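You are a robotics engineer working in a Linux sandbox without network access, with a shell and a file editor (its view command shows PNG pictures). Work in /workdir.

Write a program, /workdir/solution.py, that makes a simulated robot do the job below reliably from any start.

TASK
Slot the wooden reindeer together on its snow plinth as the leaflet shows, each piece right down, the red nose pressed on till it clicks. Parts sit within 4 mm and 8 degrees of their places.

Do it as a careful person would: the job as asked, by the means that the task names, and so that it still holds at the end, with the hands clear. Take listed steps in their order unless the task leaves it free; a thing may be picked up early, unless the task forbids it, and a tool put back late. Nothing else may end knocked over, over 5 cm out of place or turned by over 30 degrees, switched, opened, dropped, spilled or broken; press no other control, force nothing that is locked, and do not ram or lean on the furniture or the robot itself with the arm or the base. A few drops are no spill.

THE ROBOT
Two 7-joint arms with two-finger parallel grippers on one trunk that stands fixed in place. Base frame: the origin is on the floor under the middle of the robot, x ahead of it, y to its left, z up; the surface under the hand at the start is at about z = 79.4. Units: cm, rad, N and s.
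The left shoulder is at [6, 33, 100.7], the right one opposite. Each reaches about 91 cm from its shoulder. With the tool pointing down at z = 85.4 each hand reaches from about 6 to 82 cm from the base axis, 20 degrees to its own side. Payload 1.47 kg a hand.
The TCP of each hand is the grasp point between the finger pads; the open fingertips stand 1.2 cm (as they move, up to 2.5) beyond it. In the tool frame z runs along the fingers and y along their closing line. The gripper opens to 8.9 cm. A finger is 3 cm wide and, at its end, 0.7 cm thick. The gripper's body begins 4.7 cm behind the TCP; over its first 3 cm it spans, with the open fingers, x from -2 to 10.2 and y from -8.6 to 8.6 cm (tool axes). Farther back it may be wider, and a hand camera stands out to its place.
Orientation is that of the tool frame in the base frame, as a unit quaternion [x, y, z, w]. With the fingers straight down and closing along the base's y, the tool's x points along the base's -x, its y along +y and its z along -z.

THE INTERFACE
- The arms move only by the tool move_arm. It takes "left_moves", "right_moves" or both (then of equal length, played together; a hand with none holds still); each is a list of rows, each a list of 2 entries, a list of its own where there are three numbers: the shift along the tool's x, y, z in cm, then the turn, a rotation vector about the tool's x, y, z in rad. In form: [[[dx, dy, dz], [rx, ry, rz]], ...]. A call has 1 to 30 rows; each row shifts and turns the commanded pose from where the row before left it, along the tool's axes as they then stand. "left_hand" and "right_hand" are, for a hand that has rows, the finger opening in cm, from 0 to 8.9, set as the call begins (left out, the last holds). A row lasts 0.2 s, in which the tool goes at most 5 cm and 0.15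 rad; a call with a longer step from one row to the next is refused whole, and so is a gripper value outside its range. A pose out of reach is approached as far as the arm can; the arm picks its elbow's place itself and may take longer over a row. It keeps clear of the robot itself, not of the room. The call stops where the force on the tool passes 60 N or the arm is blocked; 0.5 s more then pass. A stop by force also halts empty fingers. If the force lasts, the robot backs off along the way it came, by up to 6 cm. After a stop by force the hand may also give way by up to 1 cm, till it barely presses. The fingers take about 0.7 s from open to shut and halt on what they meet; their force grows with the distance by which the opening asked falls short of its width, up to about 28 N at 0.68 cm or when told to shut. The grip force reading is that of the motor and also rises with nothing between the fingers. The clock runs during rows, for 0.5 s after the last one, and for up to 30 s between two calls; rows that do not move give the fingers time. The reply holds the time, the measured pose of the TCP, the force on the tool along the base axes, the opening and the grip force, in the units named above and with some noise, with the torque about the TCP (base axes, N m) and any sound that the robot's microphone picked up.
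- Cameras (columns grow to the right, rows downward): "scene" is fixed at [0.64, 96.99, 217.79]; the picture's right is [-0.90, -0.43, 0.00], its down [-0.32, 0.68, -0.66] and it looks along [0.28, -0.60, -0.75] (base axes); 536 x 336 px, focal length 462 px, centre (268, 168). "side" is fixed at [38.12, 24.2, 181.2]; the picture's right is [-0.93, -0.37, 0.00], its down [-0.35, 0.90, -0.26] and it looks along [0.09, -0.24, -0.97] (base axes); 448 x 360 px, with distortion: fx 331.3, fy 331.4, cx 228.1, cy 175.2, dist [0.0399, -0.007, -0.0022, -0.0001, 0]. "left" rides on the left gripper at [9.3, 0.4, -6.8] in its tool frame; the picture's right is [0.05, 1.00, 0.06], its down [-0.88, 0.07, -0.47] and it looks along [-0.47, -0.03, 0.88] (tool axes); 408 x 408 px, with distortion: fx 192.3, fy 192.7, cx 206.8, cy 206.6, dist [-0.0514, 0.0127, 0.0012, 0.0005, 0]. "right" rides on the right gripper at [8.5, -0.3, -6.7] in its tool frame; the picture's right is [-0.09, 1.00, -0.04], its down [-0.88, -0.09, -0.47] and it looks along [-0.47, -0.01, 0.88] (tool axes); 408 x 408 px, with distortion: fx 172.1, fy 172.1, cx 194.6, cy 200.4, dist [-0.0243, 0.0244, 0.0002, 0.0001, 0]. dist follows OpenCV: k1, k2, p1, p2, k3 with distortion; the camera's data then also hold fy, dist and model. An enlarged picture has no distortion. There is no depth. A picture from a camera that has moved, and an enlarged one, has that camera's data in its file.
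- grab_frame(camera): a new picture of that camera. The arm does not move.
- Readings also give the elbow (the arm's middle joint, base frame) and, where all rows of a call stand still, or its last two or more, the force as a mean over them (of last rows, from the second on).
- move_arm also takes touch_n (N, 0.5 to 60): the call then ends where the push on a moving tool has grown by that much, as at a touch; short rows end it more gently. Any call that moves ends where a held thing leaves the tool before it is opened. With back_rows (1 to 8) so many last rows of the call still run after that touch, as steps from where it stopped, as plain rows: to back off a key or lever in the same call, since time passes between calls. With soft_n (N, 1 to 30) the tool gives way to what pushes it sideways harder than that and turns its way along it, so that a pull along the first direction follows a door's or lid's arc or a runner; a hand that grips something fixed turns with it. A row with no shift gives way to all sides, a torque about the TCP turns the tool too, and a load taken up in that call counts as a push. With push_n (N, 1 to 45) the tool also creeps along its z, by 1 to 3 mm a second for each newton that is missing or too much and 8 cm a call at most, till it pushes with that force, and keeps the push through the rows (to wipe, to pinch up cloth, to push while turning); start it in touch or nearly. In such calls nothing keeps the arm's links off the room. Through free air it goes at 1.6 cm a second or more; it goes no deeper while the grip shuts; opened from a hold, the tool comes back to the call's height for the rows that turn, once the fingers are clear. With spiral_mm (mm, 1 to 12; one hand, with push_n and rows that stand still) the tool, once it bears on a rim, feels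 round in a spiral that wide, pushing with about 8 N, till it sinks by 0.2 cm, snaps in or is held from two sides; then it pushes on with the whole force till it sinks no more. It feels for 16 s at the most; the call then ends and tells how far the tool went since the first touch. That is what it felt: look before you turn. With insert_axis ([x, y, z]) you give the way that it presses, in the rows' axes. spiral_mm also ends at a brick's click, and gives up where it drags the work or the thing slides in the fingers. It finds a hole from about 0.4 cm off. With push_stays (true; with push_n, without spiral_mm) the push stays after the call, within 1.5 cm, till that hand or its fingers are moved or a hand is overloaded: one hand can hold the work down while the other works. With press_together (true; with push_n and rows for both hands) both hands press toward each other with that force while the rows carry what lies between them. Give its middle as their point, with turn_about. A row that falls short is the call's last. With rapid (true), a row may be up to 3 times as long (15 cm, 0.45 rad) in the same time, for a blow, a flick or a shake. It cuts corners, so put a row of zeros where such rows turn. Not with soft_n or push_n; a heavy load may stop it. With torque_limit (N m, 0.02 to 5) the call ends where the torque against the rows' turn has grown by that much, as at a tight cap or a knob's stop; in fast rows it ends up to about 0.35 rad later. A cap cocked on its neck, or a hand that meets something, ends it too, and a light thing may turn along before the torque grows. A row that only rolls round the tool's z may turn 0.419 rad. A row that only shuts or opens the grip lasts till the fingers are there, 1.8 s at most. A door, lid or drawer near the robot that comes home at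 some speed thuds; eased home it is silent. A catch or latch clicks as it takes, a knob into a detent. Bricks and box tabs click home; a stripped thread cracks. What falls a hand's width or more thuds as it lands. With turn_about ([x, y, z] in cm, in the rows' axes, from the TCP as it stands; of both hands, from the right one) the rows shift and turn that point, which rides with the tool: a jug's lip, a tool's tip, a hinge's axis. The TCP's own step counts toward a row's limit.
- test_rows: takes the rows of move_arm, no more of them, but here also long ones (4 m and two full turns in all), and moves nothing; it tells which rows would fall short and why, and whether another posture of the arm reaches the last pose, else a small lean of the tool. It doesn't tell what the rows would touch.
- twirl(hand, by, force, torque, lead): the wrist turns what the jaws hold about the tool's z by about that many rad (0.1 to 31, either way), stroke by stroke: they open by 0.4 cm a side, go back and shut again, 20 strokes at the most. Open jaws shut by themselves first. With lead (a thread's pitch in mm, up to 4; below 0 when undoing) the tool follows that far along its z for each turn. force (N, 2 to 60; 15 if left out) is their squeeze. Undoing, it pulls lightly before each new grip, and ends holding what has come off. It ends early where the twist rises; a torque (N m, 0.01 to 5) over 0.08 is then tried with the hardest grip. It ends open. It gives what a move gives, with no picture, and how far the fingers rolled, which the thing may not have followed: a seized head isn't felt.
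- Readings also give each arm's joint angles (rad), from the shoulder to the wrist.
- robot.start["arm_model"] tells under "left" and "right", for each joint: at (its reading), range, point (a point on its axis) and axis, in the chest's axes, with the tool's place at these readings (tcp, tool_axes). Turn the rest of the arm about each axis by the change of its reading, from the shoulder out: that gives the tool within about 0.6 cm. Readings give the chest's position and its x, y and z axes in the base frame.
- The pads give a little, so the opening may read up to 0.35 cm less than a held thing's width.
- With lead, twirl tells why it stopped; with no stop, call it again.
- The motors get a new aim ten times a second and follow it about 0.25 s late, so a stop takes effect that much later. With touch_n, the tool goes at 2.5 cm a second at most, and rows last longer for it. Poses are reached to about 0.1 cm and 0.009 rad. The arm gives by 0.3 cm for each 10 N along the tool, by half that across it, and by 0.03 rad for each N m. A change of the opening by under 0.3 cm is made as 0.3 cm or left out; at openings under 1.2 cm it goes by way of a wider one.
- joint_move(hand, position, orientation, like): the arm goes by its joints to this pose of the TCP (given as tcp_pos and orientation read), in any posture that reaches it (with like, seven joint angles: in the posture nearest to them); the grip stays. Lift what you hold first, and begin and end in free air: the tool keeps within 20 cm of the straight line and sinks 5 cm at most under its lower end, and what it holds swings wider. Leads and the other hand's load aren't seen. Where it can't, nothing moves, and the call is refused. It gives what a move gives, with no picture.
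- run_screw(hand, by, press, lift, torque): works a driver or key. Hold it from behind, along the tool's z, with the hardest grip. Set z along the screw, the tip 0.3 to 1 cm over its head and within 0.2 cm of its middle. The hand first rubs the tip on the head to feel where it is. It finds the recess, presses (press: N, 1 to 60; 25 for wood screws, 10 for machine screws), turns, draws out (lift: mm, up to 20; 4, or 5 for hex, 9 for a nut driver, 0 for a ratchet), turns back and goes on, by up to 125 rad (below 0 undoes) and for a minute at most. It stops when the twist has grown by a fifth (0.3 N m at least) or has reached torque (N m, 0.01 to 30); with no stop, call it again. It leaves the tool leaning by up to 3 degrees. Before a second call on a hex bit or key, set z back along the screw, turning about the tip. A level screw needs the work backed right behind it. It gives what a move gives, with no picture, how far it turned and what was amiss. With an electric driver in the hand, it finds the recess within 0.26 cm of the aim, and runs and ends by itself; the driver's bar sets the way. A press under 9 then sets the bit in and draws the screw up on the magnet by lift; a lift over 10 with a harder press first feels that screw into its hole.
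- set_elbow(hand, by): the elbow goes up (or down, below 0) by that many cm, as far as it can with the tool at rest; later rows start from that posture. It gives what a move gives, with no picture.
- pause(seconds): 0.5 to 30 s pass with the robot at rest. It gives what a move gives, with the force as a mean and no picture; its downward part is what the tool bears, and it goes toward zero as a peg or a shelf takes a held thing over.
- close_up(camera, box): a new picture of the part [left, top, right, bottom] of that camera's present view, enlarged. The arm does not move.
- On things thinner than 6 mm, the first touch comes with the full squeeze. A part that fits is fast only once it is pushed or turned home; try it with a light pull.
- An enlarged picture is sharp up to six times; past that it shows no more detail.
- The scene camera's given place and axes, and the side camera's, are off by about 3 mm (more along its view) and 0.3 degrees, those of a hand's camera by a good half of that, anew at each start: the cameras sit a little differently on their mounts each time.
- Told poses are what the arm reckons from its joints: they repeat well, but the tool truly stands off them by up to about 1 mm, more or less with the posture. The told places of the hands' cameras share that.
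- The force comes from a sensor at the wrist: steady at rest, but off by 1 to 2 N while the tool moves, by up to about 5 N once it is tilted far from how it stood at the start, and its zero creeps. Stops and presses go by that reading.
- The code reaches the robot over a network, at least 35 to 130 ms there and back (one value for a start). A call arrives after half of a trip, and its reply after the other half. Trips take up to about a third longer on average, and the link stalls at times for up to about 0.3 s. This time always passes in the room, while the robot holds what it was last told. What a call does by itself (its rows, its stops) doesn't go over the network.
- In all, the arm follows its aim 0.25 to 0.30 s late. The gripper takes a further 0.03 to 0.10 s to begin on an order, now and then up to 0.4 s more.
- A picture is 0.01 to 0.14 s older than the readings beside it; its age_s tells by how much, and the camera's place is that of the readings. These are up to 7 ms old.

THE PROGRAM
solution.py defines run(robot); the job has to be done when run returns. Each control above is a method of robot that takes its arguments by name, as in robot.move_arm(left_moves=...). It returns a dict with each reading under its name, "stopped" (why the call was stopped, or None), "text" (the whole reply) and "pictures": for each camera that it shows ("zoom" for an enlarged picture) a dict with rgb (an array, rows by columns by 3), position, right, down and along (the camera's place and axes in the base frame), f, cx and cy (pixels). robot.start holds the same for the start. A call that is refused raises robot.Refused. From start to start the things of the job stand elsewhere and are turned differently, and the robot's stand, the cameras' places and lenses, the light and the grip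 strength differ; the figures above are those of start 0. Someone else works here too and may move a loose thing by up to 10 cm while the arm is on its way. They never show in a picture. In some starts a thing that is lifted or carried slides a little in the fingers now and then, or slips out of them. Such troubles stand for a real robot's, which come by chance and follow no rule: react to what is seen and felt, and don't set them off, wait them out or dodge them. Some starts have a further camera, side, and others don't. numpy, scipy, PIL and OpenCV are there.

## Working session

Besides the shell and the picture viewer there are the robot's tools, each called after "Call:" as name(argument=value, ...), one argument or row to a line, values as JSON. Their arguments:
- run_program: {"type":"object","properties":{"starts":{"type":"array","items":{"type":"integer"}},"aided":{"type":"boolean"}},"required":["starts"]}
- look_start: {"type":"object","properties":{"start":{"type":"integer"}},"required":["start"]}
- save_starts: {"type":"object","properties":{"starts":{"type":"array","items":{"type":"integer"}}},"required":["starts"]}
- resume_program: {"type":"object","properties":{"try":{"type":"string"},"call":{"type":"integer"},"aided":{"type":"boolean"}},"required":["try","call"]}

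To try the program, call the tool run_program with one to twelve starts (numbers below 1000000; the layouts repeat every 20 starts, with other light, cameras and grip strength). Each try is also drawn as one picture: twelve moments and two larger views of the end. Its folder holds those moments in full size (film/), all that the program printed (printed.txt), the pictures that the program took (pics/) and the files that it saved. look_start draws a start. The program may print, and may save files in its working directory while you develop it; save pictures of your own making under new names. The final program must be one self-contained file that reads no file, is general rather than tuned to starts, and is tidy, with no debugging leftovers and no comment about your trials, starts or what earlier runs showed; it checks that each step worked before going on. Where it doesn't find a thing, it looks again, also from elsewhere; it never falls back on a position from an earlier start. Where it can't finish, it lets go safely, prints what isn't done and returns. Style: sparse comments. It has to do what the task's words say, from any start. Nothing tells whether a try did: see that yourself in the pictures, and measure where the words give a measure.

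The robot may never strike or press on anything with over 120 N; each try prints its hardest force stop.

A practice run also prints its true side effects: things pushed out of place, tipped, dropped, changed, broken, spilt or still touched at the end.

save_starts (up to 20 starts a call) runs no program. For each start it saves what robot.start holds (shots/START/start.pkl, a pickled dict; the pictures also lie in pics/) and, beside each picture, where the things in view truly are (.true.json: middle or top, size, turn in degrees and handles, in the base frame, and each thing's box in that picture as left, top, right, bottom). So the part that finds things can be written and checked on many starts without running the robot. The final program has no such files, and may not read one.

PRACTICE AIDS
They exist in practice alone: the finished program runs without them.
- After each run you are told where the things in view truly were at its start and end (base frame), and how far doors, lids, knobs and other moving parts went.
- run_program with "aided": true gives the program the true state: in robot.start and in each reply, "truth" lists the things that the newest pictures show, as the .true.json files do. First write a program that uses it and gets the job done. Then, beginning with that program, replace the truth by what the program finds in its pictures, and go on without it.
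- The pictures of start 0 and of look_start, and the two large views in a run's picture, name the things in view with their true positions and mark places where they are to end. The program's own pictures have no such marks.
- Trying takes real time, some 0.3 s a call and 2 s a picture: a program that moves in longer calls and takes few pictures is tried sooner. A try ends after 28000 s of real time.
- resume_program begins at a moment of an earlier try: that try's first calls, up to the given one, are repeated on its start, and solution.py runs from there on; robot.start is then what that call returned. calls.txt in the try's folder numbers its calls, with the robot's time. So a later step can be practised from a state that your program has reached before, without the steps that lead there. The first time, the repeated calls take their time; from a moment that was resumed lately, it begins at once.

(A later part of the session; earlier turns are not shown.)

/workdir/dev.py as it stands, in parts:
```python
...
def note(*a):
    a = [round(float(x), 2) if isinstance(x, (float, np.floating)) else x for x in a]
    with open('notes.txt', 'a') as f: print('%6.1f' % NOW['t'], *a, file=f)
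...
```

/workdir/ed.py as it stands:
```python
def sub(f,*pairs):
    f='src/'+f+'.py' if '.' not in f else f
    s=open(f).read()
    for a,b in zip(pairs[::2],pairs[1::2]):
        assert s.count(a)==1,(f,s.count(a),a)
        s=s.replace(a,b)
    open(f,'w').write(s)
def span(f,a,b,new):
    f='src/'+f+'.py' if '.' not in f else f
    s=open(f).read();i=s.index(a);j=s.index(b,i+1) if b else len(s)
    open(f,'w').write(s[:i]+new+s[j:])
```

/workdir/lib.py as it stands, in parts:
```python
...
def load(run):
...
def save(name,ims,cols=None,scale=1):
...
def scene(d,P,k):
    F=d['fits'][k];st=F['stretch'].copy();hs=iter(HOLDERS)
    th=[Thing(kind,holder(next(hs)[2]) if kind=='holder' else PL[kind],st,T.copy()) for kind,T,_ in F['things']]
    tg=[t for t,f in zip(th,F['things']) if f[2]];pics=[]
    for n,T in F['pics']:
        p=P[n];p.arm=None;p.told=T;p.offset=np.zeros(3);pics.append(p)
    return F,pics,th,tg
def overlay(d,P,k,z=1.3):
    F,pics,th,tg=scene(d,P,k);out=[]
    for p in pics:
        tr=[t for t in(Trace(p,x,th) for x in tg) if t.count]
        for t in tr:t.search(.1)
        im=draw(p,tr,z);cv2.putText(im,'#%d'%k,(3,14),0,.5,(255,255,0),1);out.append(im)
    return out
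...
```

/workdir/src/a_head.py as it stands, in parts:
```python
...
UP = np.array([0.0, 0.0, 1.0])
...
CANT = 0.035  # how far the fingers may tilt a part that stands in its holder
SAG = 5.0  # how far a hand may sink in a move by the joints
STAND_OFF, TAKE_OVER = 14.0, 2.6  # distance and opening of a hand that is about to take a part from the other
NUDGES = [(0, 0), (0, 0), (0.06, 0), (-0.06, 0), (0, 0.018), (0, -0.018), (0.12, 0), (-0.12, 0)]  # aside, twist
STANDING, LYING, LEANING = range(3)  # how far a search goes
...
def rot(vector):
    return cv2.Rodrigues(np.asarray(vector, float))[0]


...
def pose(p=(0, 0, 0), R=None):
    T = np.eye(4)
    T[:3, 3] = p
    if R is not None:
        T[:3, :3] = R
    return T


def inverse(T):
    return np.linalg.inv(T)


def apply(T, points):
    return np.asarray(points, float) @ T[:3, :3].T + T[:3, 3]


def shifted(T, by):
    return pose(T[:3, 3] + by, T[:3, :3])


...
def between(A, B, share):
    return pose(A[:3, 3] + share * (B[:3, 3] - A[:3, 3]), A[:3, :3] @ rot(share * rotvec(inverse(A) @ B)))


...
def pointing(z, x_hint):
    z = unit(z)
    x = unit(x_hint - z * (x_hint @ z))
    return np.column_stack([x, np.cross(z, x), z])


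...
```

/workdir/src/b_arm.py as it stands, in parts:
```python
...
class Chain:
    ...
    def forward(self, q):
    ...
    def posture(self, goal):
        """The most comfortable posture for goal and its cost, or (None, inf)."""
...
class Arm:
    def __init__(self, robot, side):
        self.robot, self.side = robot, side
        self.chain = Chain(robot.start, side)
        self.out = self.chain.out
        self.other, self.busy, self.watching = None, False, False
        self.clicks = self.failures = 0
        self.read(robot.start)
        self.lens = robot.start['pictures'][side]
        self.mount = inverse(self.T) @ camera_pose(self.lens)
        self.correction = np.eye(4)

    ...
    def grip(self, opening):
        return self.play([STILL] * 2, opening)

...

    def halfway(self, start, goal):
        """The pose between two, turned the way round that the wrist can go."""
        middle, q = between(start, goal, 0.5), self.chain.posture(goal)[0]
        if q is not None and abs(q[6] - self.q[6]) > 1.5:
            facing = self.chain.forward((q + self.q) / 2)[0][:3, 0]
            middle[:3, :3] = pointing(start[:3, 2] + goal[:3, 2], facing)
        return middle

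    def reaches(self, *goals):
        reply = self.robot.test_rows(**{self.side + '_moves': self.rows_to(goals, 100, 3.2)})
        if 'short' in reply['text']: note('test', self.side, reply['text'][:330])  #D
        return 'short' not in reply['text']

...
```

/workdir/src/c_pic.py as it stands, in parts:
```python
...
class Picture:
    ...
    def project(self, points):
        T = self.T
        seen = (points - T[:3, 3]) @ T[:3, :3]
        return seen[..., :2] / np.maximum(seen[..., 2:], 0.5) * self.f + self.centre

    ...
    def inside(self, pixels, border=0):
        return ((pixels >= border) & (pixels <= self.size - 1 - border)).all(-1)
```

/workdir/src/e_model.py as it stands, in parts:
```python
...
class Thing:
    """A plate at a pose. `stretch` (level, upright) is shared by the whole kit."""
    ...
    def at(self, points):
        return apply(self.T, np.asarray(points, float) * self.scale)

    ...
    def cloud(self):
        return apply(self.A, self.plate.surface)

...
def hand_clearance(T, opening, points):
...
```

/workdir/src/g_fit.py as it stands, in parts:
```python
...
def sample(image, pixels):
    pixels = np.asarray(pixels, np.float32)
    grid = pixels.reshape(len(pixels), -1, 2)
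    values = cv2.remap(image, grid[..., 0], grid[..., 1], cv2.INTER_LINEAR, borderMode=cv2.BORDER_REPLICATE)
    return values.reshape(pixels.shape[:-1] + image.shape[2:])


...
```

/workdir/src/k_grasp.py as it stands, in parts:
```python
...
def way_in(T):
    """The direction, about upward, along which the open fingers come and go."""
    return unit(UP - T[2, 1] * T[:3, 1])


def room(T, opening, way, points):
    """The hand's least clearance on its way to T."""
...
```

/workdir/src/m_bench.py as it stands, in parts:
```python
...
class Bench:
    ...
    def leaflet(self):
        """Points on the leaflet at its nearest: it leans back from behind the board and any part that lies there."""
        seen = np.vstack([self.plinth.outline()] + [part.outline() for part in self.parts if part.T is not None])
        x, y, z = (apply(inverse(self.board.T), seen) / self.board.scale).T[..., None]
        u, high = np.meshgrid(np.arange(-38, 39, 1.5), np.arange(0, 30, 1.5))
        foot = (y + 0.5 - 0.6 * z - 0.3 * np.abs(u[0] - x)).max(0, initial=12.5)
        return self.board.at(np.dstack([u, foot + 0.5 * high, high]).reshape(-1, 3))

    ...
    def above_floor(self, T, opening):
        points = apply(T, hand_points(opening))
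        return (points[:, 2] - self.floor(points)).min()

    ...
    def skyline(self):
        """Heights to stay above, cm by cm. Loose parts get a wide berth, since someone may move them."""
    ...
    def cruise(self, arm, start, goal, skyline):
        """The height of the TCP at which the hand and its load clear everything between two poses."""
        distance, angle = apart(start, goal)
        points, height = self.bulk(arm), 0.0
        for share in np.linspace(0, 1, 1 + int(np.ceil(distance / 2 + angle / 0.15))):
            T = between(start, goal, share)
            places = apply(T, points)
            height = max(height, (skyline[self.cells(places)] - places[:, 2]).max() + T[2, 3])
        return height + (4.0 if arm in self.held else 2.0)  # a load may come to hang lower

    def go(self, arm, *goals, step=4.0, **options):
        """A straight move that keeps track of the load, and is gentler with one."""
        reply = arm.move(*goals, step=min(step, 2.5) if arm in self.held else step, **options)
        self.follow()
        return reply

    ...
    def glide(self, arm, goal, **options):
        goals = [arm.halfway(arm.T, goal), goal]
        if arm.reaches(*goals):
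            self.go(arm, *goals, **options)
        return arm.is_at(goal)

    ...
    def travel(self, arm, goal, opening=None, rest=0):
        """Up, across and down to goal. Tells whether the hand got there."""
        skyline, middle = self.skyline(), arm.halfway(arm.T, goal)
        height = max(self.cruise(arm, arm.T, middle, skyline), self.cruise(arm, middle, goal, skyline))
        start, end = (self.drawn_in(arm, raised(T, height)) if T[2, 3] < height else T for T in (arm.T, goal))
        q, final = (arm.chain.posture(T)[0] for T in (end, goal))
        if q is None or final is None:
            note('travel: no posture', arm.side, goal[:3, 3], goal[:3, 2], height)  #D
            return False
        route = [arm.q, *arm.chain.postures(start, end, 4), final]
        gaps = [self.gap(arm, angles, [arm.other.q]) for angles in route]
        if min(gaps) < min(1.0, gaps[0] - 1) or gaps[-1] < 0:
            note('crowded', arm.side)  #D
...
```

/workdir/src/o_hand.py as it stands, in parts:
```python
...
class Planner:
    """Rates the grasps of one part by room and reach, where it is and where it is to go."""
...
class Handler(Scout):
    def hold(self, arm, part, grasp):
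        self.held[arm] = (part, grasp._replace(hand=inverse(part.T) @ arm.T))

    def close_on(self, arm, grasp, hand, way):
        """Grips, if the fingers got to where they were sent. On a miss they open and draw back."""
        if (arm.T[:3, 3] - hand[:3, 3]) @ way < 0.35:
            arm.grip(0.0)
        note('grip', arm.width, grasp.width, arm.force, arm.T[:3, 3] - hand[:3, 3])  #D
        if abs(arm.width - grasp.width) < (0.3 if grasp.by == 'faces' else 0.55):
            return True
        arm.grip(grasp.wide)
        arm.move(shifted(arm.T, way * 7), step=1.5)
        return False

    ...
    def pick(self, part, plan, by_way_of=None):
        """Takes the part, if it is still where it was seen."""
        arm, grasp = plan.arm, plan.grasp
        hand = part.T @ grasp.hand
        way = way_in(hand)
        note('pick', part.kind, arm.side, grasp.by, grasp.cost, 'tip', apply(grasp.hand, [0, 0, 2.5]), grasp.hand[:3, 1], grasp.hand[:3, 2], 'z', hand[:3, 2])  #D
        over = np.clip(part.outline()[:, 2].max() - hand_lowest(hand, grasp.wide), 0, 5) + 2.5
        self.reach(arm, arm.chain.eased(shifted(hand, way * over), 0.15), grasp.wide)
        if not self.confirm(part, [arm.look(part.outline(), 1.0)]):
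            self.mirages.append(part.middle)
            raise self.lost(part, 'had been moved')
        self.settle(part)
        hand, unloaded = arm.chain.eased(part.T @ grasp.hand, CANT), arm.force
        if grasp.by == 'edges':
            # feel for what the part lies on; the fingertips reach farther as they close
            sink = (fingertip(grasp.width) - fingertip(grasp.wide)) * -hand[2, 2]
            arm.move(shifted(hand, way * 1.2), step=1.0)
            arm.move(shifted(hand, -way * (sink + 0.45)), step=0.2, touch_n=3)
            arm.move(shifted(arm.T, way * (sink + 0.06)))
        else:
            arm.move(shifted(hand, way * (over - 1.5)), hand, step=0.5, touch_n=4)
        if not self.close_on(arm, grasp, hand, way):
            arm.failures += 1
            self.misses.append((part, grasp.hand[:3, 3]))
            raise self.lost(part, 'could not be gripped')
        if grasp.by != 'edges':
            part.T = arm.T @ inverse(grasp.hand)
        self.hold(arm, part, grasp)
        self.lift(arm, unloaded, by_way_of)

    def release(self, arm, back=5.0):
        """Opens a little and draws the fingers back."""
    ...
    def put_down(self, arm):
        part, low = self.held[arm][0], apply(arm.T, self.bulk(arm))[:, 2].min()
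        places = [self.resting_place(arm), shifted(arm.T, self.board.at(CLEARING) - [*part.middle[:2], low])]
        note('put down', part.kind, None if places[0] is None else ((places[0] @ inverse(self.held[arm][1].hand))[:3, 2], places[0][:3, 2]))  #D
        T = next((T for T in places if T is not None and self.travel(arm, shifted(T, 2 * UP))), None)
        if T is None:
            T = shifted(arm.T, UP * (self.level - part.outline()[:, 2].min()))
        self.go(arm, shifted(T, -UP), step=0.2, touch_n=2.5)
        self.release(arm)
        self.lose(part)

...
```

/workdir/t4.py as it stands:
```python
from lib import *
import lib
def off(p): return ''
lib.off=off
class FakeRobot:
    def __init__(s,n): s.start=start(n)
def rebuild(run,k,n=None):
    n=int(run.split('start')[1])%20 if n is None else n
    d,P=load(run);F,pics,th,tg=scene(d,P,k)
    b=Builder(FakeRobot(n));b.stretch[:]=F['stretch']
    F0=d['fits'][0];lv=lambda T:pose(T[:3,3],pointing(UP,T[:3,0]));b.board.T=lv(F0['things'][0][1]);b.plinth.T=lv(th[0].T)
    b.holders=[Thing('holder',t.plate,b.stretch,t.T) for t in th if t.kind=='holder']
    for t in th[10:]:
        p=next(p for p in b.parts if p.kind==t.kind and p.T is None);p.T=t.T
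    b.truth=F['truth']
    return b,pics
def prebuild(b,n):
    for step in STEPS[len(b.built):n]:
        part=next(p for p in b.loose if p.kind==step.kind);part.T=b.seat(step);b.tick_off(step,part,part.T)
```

```bash
cd /workdir && export OMP_NUM_THREADS=1 OPENBLAS_NUM_THREADS=1 && python3 - <<'E'
from ed import *
span('b_arm',"    def halfway(self, start, goal):","    def reaches(self",'''    def waypoints(self, goal):
        """Poses up to goal, turned the way round that the wrist can go."""
        q, poses = self.chain.posture(goal)[0], []
        for share in (1 / 3, 2 / 3):
            poses.append(between(self.T, goal, share))
            if q is not None and abs(q[6] - self.q[6]) > 1.5:
                facing = self.chain.forward(self.q + share * (q - self.q))[0][:3, 0]
                poses[-1][:3, :3] = pointing((1 - share) * self.T[:3, 2] + share * goal[:3, 2], facing)
        return poses + [goal]

''')
sub('b_arm',"""        self.clicks = self.failures = 0
""","""        self.clicks = self.failures = 0
        self.droop = DROOP
""")
sub('a_head',"""SAG = 5.0  # how far a hand may sink in a move by the joints
""","""SAG = 5.0  # how far a hand may sink in a move by the joints
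DROOP, BLIND_DROOP = 2.0, 9.0  # how much lower a load may come to hang, and one that could not be made out
""")
sub('m_bench',"goals = [arm.halfway(arm.T, goal), goal]","goals = arm.waypoints(goal)",
"""        skyline, middle = self.skyline(), arm.halfway(arm.T, goal)
        height = max(self.cruise(arm, arm.T, middle, skyline), self.cruise(arm, middle, goal, skyline))
""","""        skyline, poses = self.skyline(), [arm.T, *arm.waypoints(goal)]
        height = max(self.cruise(arm, A, B, skyline) for A, B in zip(poses, poses[1:]))
""","return height + (4.0 if arm in self.held else 2.0)  # a load may come to hang lower","return height + 2.0 + arm.droop * (arm in self.held)")
sub('o_hand',"""            arm.grip(0.0)
        note('grip'""","""            arm.grip(0.0)
        arm.droop = DROOP
        note('grip'""","""        self.hold(arm, part, grasp)
        return seen
""","""        self.hold(arm, part, grasp)
        arm.droop = DROOP if seen else BLIND_DROOP
        return seen
""","self.travel(arm, shifted(T, 2 * UP))), None)","self.travel(arm, shifted(T, arm.droop * UP))), None)")
E
grep -n "halfway" src/*.py; grep -n -A32 "^def hand_boxes\|^HAND" src/e_model.py | head -60; grep "FOUND ears\|search ears" runs/061_start439/notes.txt | cut -c1-150 | sed -n 3,6p
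cat > t24.py <<'E'
from t4 import *
from collections import Counter
run=sys.argv[1];d,P=load(run);k=[i for i,F in enumerate(d['fits']) if F['tag']=='search'][-1]
b,pics=rebuild(run,k);part=next(p for p in b.parts if p.kind==sys.argv[2])
pl=Planner(b,part,None);C=Counter()
groups=dict(leaflet=b.leaflet(),low=np.vstack([b.board.cloud()]+[h.cloud() for h in b.holders])-.17*UP,plinth=b.plinth.cloud()-.17*UP,parts=np.vstack([p.cloud() for p in b.parts if p is not part]))
for g in pl.grasps:
    T=part.T@g.hand
    why=['floor']*bool(b.above_floor(T,g.width)<-.05)+['own']*bool(hand_clearance(T,g.wide,pl.own)<.12)+[n for n,v in groups.items() if room(T,g.wide,way_in(T),v)<.15]
    C[(g.by,*why)]+=1
print([c for c in C.items() if len(c[0])<4]);save('v/a.png',overlay(d,P,k,1.0))
E
python3 t24.py 061_start439 ears
```

```text
213:def hand_boxes(opening):
214-    """The hand as boxes (low corner, high corner) in the tool's axes."""
215-    w, tip = opening / 2, fingertip(opening)
216-    boxes = [((-2.4, -5.3, -8), (2.4, 5.3, -4.5)), ((-3.9, -5.5, -30), (3.9, 5.5, -8)),
217-             ((-5.0, -2.0, -11), (0, 2.0, -6.0)), ((3, -0.9, -12), (8, 0.9, -7.8)),
218-             ((7.2, -2.0, -10.8), (11.8, 2.0, -5.6))]
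219-    finger = [(1.35, 0.7, 0, 4.0), (1.55, 0.7, 0.2, 4.0), (0.95, 1.25, 0.9, 4.0), (1.6, 1.7, 3.9, 7.5),
220-              (1.0, 2.9, 4.7, 7.5), (1.0, 4.1, 5.6, 8.0), (1.0, min(5.4, 8.6 - w), 6.5, 9.5)]
221-    for half, thick, start, end in finger:
222-        boxes += [((-half, w, tip - end), (half, w + thick, tip - start)),
223-                  ((-half, -w - thick, tip - end), (half, -w, tip - start))]
224-    return np.array(boxes)
225-
226-
227-def hand_points(opening, across=2):
228-    shares = np.stack(np.meshgrid(np.linspace(0, 1, across), [0, 0.5, 1], [0, 0.35, 0.7, 1]), -1).reshape(-1, 1, 3)
229-    boxes = hand_boxes(opening)
230-    return (boxes[:, 0] + shares * (boxes[:, 1] - boxes[:, 0])).reshape(-1, 3)
231-
232-
233-def hand_hides(T, opening, eye, points):
234-    points = apply(inverse(T), points)
235-    way = apply(inverse(T), eye) - points
236-    length = np.linalg.norm(way, axis=1)
237-    boxes = hand_boxes(opening)[:, :, None]
238-    near, far = box_span(points, way / length[:, None], boxes[:, 0] - [0.15, 0.03, 0.15],
239-                         boxes[:, 1] + [0.15, 0.03, 0.15])
240-    return ((far > np.maximum(near, 0)) & (far < length - 3)).any(0)
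241-
242-
243-def hand_clearance(T, opening, points):
244-    points = apply(inverse(T), points)
245-    points = points[(np.abs(points - [3, 0, -12]) < [11, 11, 17]).all(1)]
1023.4 FOUND ears 0.87 [5.87 5.85 1.69] y [0.1  0.34 0.94] z [ 0.99 -0.04 -0.09] ('true', array([-0.03,  0.1 ,  0.01]), 95)
1023.4 search ears [ -5.    19.   -11.84  12.16] #150 cpu 258 s, 308 MB
1096.5 FOUND ears 0.87 [5.92 5.87 1.66] y [0.11 0.33 0.94] z [ 0.99 -0.04 -0.11] ('true', array([-0.  ,  0.06, -0.03]), 95)
1096.5 search ears [-5.88 18.12 -5.89 14.  ] #159 cpu 305 s, 308 MB
[(('edges', 'leaflet'), 101), (('edges', 'leaflet', 'parts'), 142), (('edges', 'parts'), 191), (('edges', 'floor', 'leaflet'), 67), (('edges', 'floor', 'low'), 2), (('edges', 'own', 'parts'), 12), (('edges', 'floor', 'parts'), 2), (('edges', 'leaflet', 'low'), 3), (('edges', 'own', 'leaflet'), 5)]
```

View /workdir/v/a.png

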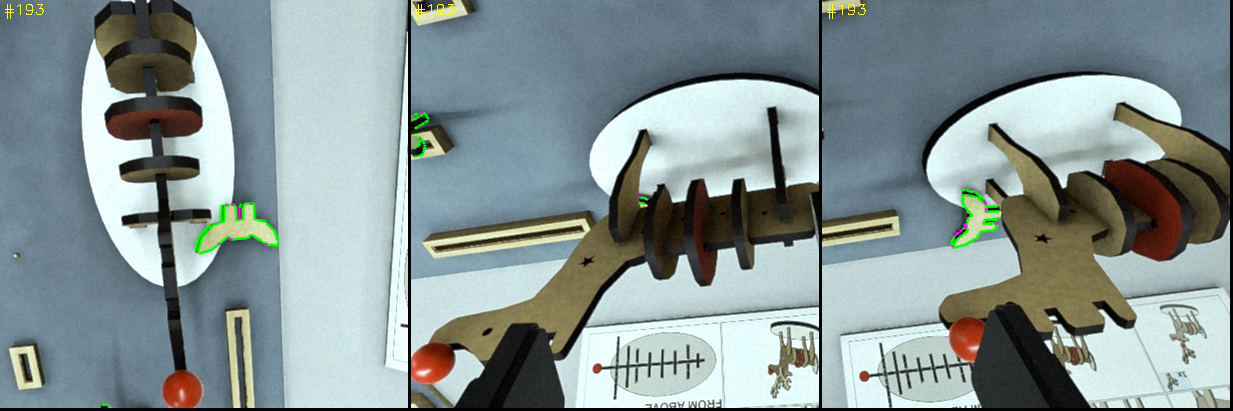

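```bash
cd /workdir && export OMP_NUM_THREADS=1 OPENBLAS_NUM_THREADS=1 && cat src/c_pic.py | sed -n 8,44p; cat > t25.py <<'E'
from lib import *
import json
def leaf(run):
    d,P=load(run)
    for F in d['fits']:
        for t in F['truth'] or []:
            if 'leaflet' in t['name']: return t
if __name__=='__main__':
  seen=set()
  for f in sorted(glob.glob('shots/*/pics/*.true.json')):
    n=int(f.split('/')[1])%20;J=json.load(open(f));J=J['things'] if isinstance(J,dict) else J
    T={t['name']:t for t in J}
    if n in seen or 'reindeer leaflet' not in T or 'snow plinth' not in T: continue
    seen.add(n);l,p=T['reindeer leaflet'],T['snow plinth'];y=np.radians(p['yaw'])
    if np.sin(y)>0:y+=np.pi
    print(n,(rot(-UP*y)@(np.array(l['centre'])-p['centre'])).round(1),l['size'],round((l['yaw']-np.degrees(y)+90)%180-90),l['tilt'],round(np.ptp(l['foot_top_z']),1))
E
python3 t25.py
```

```text
    """An undistorted picture and where it was taken from."""

    def __init__(self, data, arm=None):
        self.f, self.centre = data['f'], np.array([data['cx'], data['cy']]) - 0.5
        self.rgb = np.ascontiguousarray(data['rgb'], np.uint8)
        if data.get('dist') is not None:
            K = np.array([[self.f, 0, self.centre[0]], [0, self.f, self.centre[1]], [0, 0, 1]])
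            lens = K.copy()
            lens[1, 1] = data.get('fy', self.f)
            self.rgb = cv2.undistort(self.rgb, lens, np.array(data['dist'], float), None, K)
        self.size = np.array(self.rgb.shape[1::-1])
        self.smooth = cv2.GaussianBlur(self.rgb.astype(np.float32), (0, 0), 0.6)
        self.told, self.offset = camera_pose(data), np.zeros(3)
        self.arm = arm
        self.hands = [(a.T.copy(), a.width) for a in (arm, arm.other)] if arm else []

    @property
    def T(self):
        return shifted(self.told @ self.arm.correction if self.arm else self.told, self.offset)

    def project(self, points):
        T = self.T
        seen = (points - T[:3, 3]) @ T[:3, :3]
        return seen[..., :2] / np.maximum(seen[..., 2:], 0.5) * self.f + self.centre

    def rays(self, pixels):
        pixels = (np.asarray(pixels, float) - self.centre) / self.f
        return np.concatenate([pixels, np.ones_like(pixels[..., :1])], -1) @ self.T[:3, :3].T

    def on_level(self, pixels, z):
        rays, eye = self.rays(pixels), self.T[:3, 3]
        return eye + rays * (z - eye[2]) / np.minimum(rays[..., 2:], -1e-3)

    def inside(self, pixels, border=0):
        return ((pixels >= border) & (pixels <= self.size - 1 - border)).all(-1)


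1 [ 5.4 28.7 11.2] [40.9, 18.8, 25.8] -17 0 25.8
10 [ 0.8 27.1 11.3] [41.0, 18.8, 25.9] -4 0 25.8
3 [ 3.4 26.2 11. ] [40.0, 18.3, 25.2] -6 0 25.3
11 [ 2.5 28.2 10.8] [39.3, 18.0, 24.8] -12 0 24.8
12 [-9.2 29.7 12.2] [44.4, 20.3, 28.0] 6 0 28.0
15 [ 1.3 22.3 12.1] [43.9, 20.1, 27.7] -1 0 27.7
18 [ 5.6 23.9 10.9] [39.8, 18.3, 25.2] 3 0 25.2
2 [-8.5 22.3 10.8] [39.3, 18.0, 24.8] 1 0 24.8
5 [-3.1 24.3 11.8] [43.2, 19.8, 27.3] 9 0 27.3
6 [ 7.8 21.8 10.7] [38.9, 17.8, 24.6] 1 0 24.6
7 [-3.5 25.7 11. ] [40.3, 18.5, 25.4] -1 0 25.5
```

```bash
cd /workdir && export OMP_NUM_THREADS=1 OPENBLAS_NUM_THREADS=1 && cat > t26.py <<'E'
from t25 import *
def sweep(pictures, board, leans=(0.5,)):
    u, high = (v.ravel() for v in np.meshgrid(np.arange(-14, 14, 0.6), np.arange(1, 15, 0.6)))
    prints = []
    for p in pictures:
        light = np.log(p.smooth.mean(2) + 20)
        prints.append(cv2.GaussianBlur(light, (0, 0), p.f / 120) - cv2.GaussianBlur(light, (0, 0), p.f / 30))
    feet = np.arange(10, 26, 0.25); res=[]
    for lean, skew in product(leans, np.arange(-0.4, 0.41, 0.04)):
        points = board.at(np.dstack(np.broadcast_arrays(u, feet[:, None] + skew * u + lean * high, high)))
        views = []
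        for p, image in zip(pictures, prints):
            pixels = p.project(points)
            views.append(np.clip(sample(image, pixels), -0.15, 0.15) * p.inside(pixels))
        score = sum((a * b).sum(1) for a, b in zip(views, views[1:] + views[:1])) / (sum((a * a).sum(1) for a in views) + 1)
        res += [(s, f, skew, lean) for s, f in zip(score, feet)]
    res=np.array(res);b=res[res[:,0].argmax()]
    return b, res[np.abs(res[:,1]+7*res[:,3]-b[1]-7*b[3])>2,0].max()
if __name__=='__main__':
  for run in [r[5:] for g in('058*','059*','061*') for r in sorted(glob.glob('runs/'+g))]:
    d,P=load(run);l=leaf(run)
    lv=lambda T:pose(T[:3,3],pointing(UP,T[:3,0]))
    ks=[k for k,F in enumerate(d['fits']) if F['tag']=='survey']
    F,pics,th,tg=scene(d,P,ks[0]);board=Thing('board',PL['board'],F['stretch'],lv(th[0].T))
    c=apply(inverse(board.T),l['centre']);a=np.radians((l['yaw']-np.degrees(np.arctan2(board.T[1,0],board.T[0,0]))+90)%180-90)
    foot=(c[1]-l['size'][1]/2/np.cos(a)-c[0]*np.tan(a))/F['stretch'][0]
    pts=board.at([[x,foot+3,6] for x in range(-12,13,3)]);best=(0,None)
    for k,G in enumerate(d['fits']):
        if G['tag']=='search':
            pp=scene(d,P,k)[1];n=np.mean([p.inside(p.project(pts)).mean() for p in pp])
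            if n>best[0]:best=(n,pp)
    if best[0]>.5: print(run,'true %.1f %.2f'%(foot,np.tan(a)),'vis %.2f'%best[0],*sweep(best[1],board,(.4,.5,.6,.7)),round(time.process_time()))
E
timeout 570 python3 t26.py
```

```text
058_start400 true 12.3 -0.05 vis 0.74 [ 0.112 16.75   0.04   0.4  ] 0.09874914586544037 5
058_start402 true 14.8 0.01 vis 0.63 [ 0.304 15.5   -0.     0.4  ] 0.27075207233428955 7
058_start408 true 18.6 0.15 vis 0.67 [ 0.333 17.75   0.16   0.7  ] 0.2503645718097687 13
058_start415 true 12.3 -0.01 vis 0.85 [ 0.522 12.75  -0.04   0.5  ] 0.28486016392707825 16
058_start418 true 15.4 0.06 vis 0.89 [ 0.783 15.5    0.08   0.6  ] 0.4582744538784027 18
059_start418 true 15.4 0.06 vis 0.85 [ 0.533 16.     0.04   0.5  ] 0.46297070384025574 20
059_start421 true 21.0 -0.30 vis 0.96 [ 0.545 21.25  -0.32   0.6  ] 0.41351640224456787 23
059_start423 true 18.3 -0.10 vis 0.52 [ 0.175 18.25  -0.04   0.7  ] 0.15303583443164825 26
059_start426 true 13.9 0.02 vis 0.93 [ 0.307 15.5   -0.     0.4  ] 0.1983104795217514 28
059_start430 true 18.6 -0.07 vis 0.96 [ 0.469 19.25  -0.08   0.5  ] 0.30778372287750244 30
059_start433 true 16.6 -0.01 vis 0.93 [ 0.212 16.75  -0.04   0.5  ] 0.1701688915491104 34
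061_start426 true 13.9 0.02 vis 0.63 [ 0.529 13.75  -0.     0.6  ] 0.47625118494033813 38
061_start430 true 18.6 -0.07 vis 0.59 [ 0.275 19.25  -0.2    0.6  ] 0.22571346163749695 41
061_start439 true 21.6 -0.02 vis 0.67 [ 0.22 22.    0.12  0.4 ] 0.20244216918945312 44
061_start442 true 14.9 0.01 vis 0.74 [ 0.332 15.    -0.     0.5  ] 0.2803451716899872 47
061_start445 true 15.4 0.13 vis 0.89 [ 0.715 15.75   0.16   0.6  ] 0.47343578934669495 49
061_start448 true 18.8 0.15 vis 0.59 [ 0.299 18.5    0.2    0.6  ] 0.23180975019931793 52
```

```bash
cd /workdir && ls && cat mk.sh && wc -l src/* && diff -r src_bak9 src | wc -l
```

```text
__pycache__
base.py
dev.py
e1.py
e2.py
e3.py
e4.py
e5.py
e6.py
ed.py
ev.sh
ex.py
f10.py
f9.py
final_v1.py
final_v2.py
final_v3.py
j1.py
j2.py
j3.py
j4.py
j5.py
j6.py
j7.py
j8.py
j9.py
lib.py
mk.sh
mm.py
mont.py
n.sh
noses.pkl
pics
pl.py
raw.py
rect.py
runs
sh.py
sheet.py
shots
solution.py
src
src_bak3
src_bak4
src_bak5
src_bak6
src_bak7
src_bak8
src_bak9
start0
t0.py
t1.py
t10.py
t11.py
t12.py
t13.py
t14.py
t15.py
t16.py
t17.py
t18.py
t19.py
t2.py
t20.py
t21.py
t22.py
t23.py
t24.py
t25.py
t26.py
t3.py
t4.py
t5.py
t6.py
t7.py
t8.py
t9.py
tab.py
tk.py
util.py
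v
x1.py
x2.py
x209.py
x_drop.py
x_roll2.py
x_snag.py
#!/bin/bash
# ./mk.sh final -> tidy file; ./mk.sh [extra files] -> with debug lines
cd /workdir
if [ "$1" = final ]; then cat src/a_head.py src/c_pic.py src/b_arm.py $(ls src/[d-z]_*.py) | grep -v '#D$' | python3 -c "import sys;print(sys.stdin.read().rstrip())" > solution.py
else cat src/a_head.py src/c_pic.py src/b_arm.py $(ls src/[d-z]_*.py) dev.py "$@" > solution.py; fi
python3 -m py_compile solution.py
   101 src/a_head.py
   195 src/b_arm.py
    44 src/c_pic.py
    33 src/d_shapes.py
   257 src/e_model.py
    45 src/f_plinth.py
   187 src/g_fit.py
   200 src/h_search.py
   111 src/k_grasp.py
   289 src/m_bench.py
   214 src/n_scout.py
   382 src/o_hand.py
   366 src/p_build.py
  2424 total
319
```

```bash
cd /workdir && cat src/a_head.py src/b_arm.py
```

```text
"""Slots the wooden reindeer together on its plinth, in the leaflet's order."""
import heapq
import re
from collections import Counter, namedtuple
from contextlib import suppress
from copy import copy
from itertools import compress, islice, product

import cv2
import numpy as np
from scipy.ndimage import gaussian_filter1d
from scipy.spatial.distance import cdist
from scipy.spatial.transform import Rotation

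UP = np.array([0.0, 0.0, 1.0])
OPEN = 8.9
STILL = [[0.0, 0.0, 0.0], [0.0, 0.0, 0.0]]
CANT = 0.035  # how far the fingers may tilt a part that stands in its holder
SAG = 5.0  # how far a hand may sink in a move by the joints
DROOP, BLIND_DROOP = 2.0, 9.0  # how much lower a load may come to hang, and one that could not be made out
STAND_OFF, TAKE_OVER = 14.0, 2.6  # distance and opening of a hand that is about to take a part from the other
NUDGES = [(0, 0), (0, 0), (0.06, 0), (-0.06, 0), (0, 0.018), (0, -0.018), (0.12, 0), (-0.12, 0)]  # aside, twist
STANDING, LYING, LEANING = range(3)  # how far a search goes
TRIES = 8


class Trouble(Exception):
    """A step could not be done."""


class Lost(Trouble):
    """A part is not where it was thought to be."""


class Gone(Trouble):
    """A part is nowhere to be found."""


# ---------------------------------------------------------------- poses

def unit(v):
    v = np.asarray(v, float)
    return v / np.maximum(np.linalg.norm(v, axis=-1, keepdims=True), 1e-12)


def rot(vector):
    return cv2.Rodrigues(np.asarray(vector, float))[0]


def rotvec(R):
    return Rotation.from_matrix(R[:3, :3]).as_rotvec()


def pose(p=(0, 0, 0), R=None):
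    T = np.eye(4)
    T[:3, 3] = p
    if R is not None:
        T[:3, :3] = R
    return T


def inverse(T):
    return np.linalg.inv(T)


def apply(T, points):
    return np.asarray(points, float) @ T[:3, :3].T + T[:3, 3]


def shifted(T, by):
    return pose(T[:3, 3] + by, T[:3, :3])


def raised(T, height):
    return shifted(T, UP * max(0.0, height - T[2, 3]))


def between(A, B, share):
    return pose(A[:3, 3] + share * (B[:3, 3] - A[:3, 3]), A[:3, :3] @ rot(share * rotvec(inverse(A) @ B)))


def apart(A, B):
    return np.linalg.norm(A[:3, 3] - B[:3, 3]), np.linalg.norm(rotvec(inverse(A) @ B))


def pointing(z, x_hint):
    z = unit(z)
    x = unit(x_hint - z * (x_hint @ z))
    return np.column_stack([x, np.cross(z, x), z])


def heading(angle):
    return np.array([np.cos(angle), np.sin(angle), 0.0])


def spiral(count):
    """Directions spread evenly all round."""
    z, angle = np.linspace(-1, 1, count + 2)[1:-1], np.arange(count) * 2.39996
    return np.c_[np.sqrt(1 - z * z) * np.cos(angle), np.sqrt(1 - z * z) * np.sin(angle), z]


# ---------------------------------------------------------------- arms

class Chain:
    """Kinematics of one arm, used to choose postures."""

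    def __init__(self, start, side):
        model = start['arm_model'][side]
        self.chest = pose(start['chest position'], np.array(start['chest axes']).T)
        self.at, self.range = np.array(model['at']), np.array(model['range'])
        self.points, self.axes = np.array(model['point']), unit(model['axis'])
        axes = np.array(model['tool_axes'])
        self.tool = pose(model['tcp'], pointing(axes[2], axes[0]))
        self.out = 1 if side == 'left' else -1
        self.shoulder = apply(self.chest, self.points[0])

    def forward(self, q):
        T, points, axes = self.chest, [], []
        for point, axis, angle in zip(self.points, self.axes, q - self.at):
            points.append(apply(T, point))
            axes.append(T[:3, :3] @ axis)
            R = rot(axis * angle)
            T = T @ pose(point - R @ point, R)
        return T @ self.tool, np.array(points), np.array(axes)

    def solve(self, goal, q, swing):
        """Joint angles near q that reach goal with the elbow swung outward by about `swing`."""
        for _ in range(40):
            T, points, axes = self.forward(q)
            error = np.r_[(goal[:3, 3] - T[:3, 3]) / 30, rotvec(goal @ inverse(T)),
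                          0.3 * (-self.out * np.sin(swing) - axes[3, 2])]
            if np.abs(error).max() < 5e-4:
                return q
            J = np.zeros((7, 7))
            J[:3], J[3:6] = np.cross(axes, T[:3, 3] - points).T / 30, axes.T
            J[6, :3] = 0.3 * np.cross(axes[:3], axes[3])[:, 2]
            step = J.T @ np.linalg.solve(J @ J.T + 2e-4 * np.eye(7), error)
            q = q + step * min(1.0, 0.4 / np.abs(step).max())
        return None

    def posture(self, goal):
        """The most comfortable posture for goal and its cost, or (None, inf)."""
        wrist = goal[:3, 3] - 25 * goal[:3, 2] - self.shoulder
        inward = -self.out * np.arctan2(wrist[1], wrist[0])
        best = (None, np.inf)
        if np.linalg.norm(wrist) > 72.5:
            return best
        for bend in ((-0.5, 1.4), (-1.9, 1.0), (1.2, 1.0))[:1 if goal[2, 2] < -0.85 else 3]:
            seed = np.array([inward - 0.9, 0.6, 1.0, 1.8, *bend, 0.0])
            seed[6] = -self.out * rotvec(inverse(self.forward(seed)[0]) @ goal)[2]
            for swing in (0.45, 0.8, 0.1):
                q = self.solve(goal, seed, swing)
                if q is None:
                    continue
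                q[::2] = (q[::2] + np.pi) % (2 * np.pi) - np.pi
                margin = np.minimum(q - self.range[:, 0], self.range[:, 1] - q)
                margin[3] = min(2.9 - q[3], q[3] - 0.55)
                cost = 0.3 * abs(swing - 0.45) + 3 * (np.clip(0.5 - margin, 0, None) ** 2).sum() \
                    + max(0.0, 0.5 - abs(q[5]))
                if margin.min() > 0.1 and cost < best[1]:
                    best = (q, cost)
                if best[1] < 0.2:
                    return best
        return best

    def eased(self, T, most, reach=71.0):
        """T, with the fingers leaning outward by up to `most` where the arm would be at full stretch."""
        wrist = T[:3, 3] - 25 * T[:3, 2] - self.shoulder
        lean = np.clip((np.linalg.norm(wrist) - reach) / 25, 0, most)
        return pose(T[:3, 3], rot(lean * unit(np.cross(T[:3, 2], wrist))) @ T[:3, :3])

    def postures(self, start, goal, count):
        found = (self.posture(between(start, goal, share))[0] for share in np.linspace(0, 1, count + 1)[1:])
        return [q for q in found if q is not None]

    def spheres(self, q):
        """The forearm and the hand as spheres: middles and radii."""
        T, points, _ = self.forward(q)
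        wrist = T[:3, 3] - 23 * T[:3, 2]
        middles = np.vstack([np.linspace(points[3], points[4], 7), wrist,
                             apply(T, [[0, 0, -14], [0, 0, -6], [9.5, 0, -8], [0, 0, 0]])])
        return middles, np.r_[np.full(9, 5.5), 7.0, 3.5, 3.5]


class Arm:
    def __init__(self, robot, side):
        self.robot, self.side = robot, side
        self.chain = Chain(robot.start, side)
        self.out = self.chain.out
        self.other, self.busy, self.watching = None, False, False
        self.clicks = self.failures = 0
        self.droop = DROOP
        self.read(robot.start)
        self.lens = robot.start['pictures'][side]
        self.mount = inverse(self.T) @ camera_pose(self.lens)
        self.correction = np.eye(4)

    def read(self, reply):
        key = self.side + '_'
        self.T = pose(reply[key + 'tcp_pos'], Rotation.from_quat(reply[key + 'orientation']).as_matrix())
        self.force = np.array(reply[key + 'force'], float)
        self.width = reply[key + 'gripper_width']
        self.q = np.array(reply[key + 'joint angles'], float)

    def call(self, control, **arguments):
        try:
            reply = getattr(self.robot, control)(**arguments)
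        except self.robot.Refused as refusal:
            note('refused', refusal)  #D
            raise Trouble('the %s arm refused a move' % self.side) from refusal
        self.read(reply)
        self.other.read(reply)
        self.clicks += bool(re.search('heard:.*(snap|click)', reply['text']))
        heard(self, control, arguments, reply)  #D
        return reply

    def rows_to(self, goals, step, turn):
        rows, T = [], self.T
        for goal in goals:
            way, twist = goal[:3, 3] - T[:3, 3], rotvec(inverse(T) @ goal)
            n = max(1, int(np.ceil(max(np.linalg.norm(way) / step, np.linalg.norm(twist) / turn))))
            for i in range(n):
                R = T[:3, :3] @ rot(twist * i / n)
                rows.append([(R.T @ way / n).tolist(), (twist / n).tolist()])
            T = goal
        return rows

    def play(self, rows, opening=None, **options):
        if opening is not None:
            options[self.side + '_hand'] = float(opening)
        for i in range(0, len(rows), 30):
            reply = self.call('move_arm', **{self.side + '_moves': rows[i:i + 30]}, **options)
            if reply['stopped']:
                break
        return reply

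    def move(self, *goals, step=4.0, turn=0.13, rest=0, **options):
        return self.play(self.rows_to(goals, step, turn) + [STILL] * rest, **options)

    def grip(self, opening):
        return self.play([STILL] * 2, opening)

    def push(self, home, force, **options):
        """Presses on with this force and stays over `home`, from which the load bends the arm away."""
        back = (0.8 * (home[:3, 3] - self.T[:3, 3]) + 0.01 * self.force) * [1, 1, 0]
        self.play([[(back @ self.T[:3, :3]).tolist(), STILL[1]]] + [STILL] * 3, push_n=force, **options)

    def waypoints(self, goal):
        """Poses up to goal, turned the way round that the wrist can go."""
        q, poses = self.chain.posture(goal)[0], []
        for share in (1 / 3, 2 / 3):
            poses.append(between(self.T, goal, share))
            if q is not None and abs(q[6] - self.q[6]) > 1.5:
                facing = self.chain.forward(self.q + share * (q - self.q))[0][:3, 0]
                poses[-1][:3, :3] = pointing((1 - share) * self.T[:3, 2] + share * goal[:3, 2], facing)
        return poses + [goal]

    def reaches(self, *goals):
        reply = self.robot.test_rows(**{self.side + '_moves': self.rows_to(goals, 100, 3.2)})
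        if 'short' in reply['text']: note('test', self.side, reply['text'][:330])  #D
        return 'short' not in reply['text']

    def jump(self, goal, q):
        """Goes to goal by the joints, in a posture like q. Tells whether it got there."""
        with suppress(Trouble):
            self.call('joint_move', hand=self.side, position=goal[:3, 3].tolist(), like=q.tolist(),
                      orientation=Rotation.from_matrix(goal[:3, :3]).as_quat().tolist())
        return self.is_at(goal)

    def is_at(self, goal):
        distance, angle = apart(self.T, goal)
        return distance < 0.9 and angle < 0.15

    @property
    def eye(self):
        return self.T @ self.mount @ self.correction

    def look(self, points=None, margin=0.0):
        """A picture from this hand's camera, enlarged to the given points."""
        if points is None:
            data = self.robot.grab_frame(camera=self.side)['pictures'][self.side]
        else:
            seen = apply(inverse(self.eye), points)
            depth = np.maximum(seen[:, 2:], 1.0)
            pixels = seen[:, :2] / depth * self.lens['f'] + [self.lens['cx'], self.lens['cy']]
            size = np.array(self.lens['rgb'].shape[1::-1])
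            low, high = np.clip(pixels.min(0), 0, size), np.clip(pixels.max(0), 0, size)
            half = (high - low).max() / 2 + margin * self.lens['f'] / depth.mean()
            half = np.clip(half, size.min() / 12, size.min() / 2 - 2)
            middle = np.clip((low + high) / 2, half, size - half)
            box = [int(round(v)) for v in (*(middle - half), *(middle + half))]
            data = self.robot.close_up(camera=self.side, box=box)['pictures']['zoom']
        return keep(Picture(data, self))  #D
        return Picture(data, self)
```

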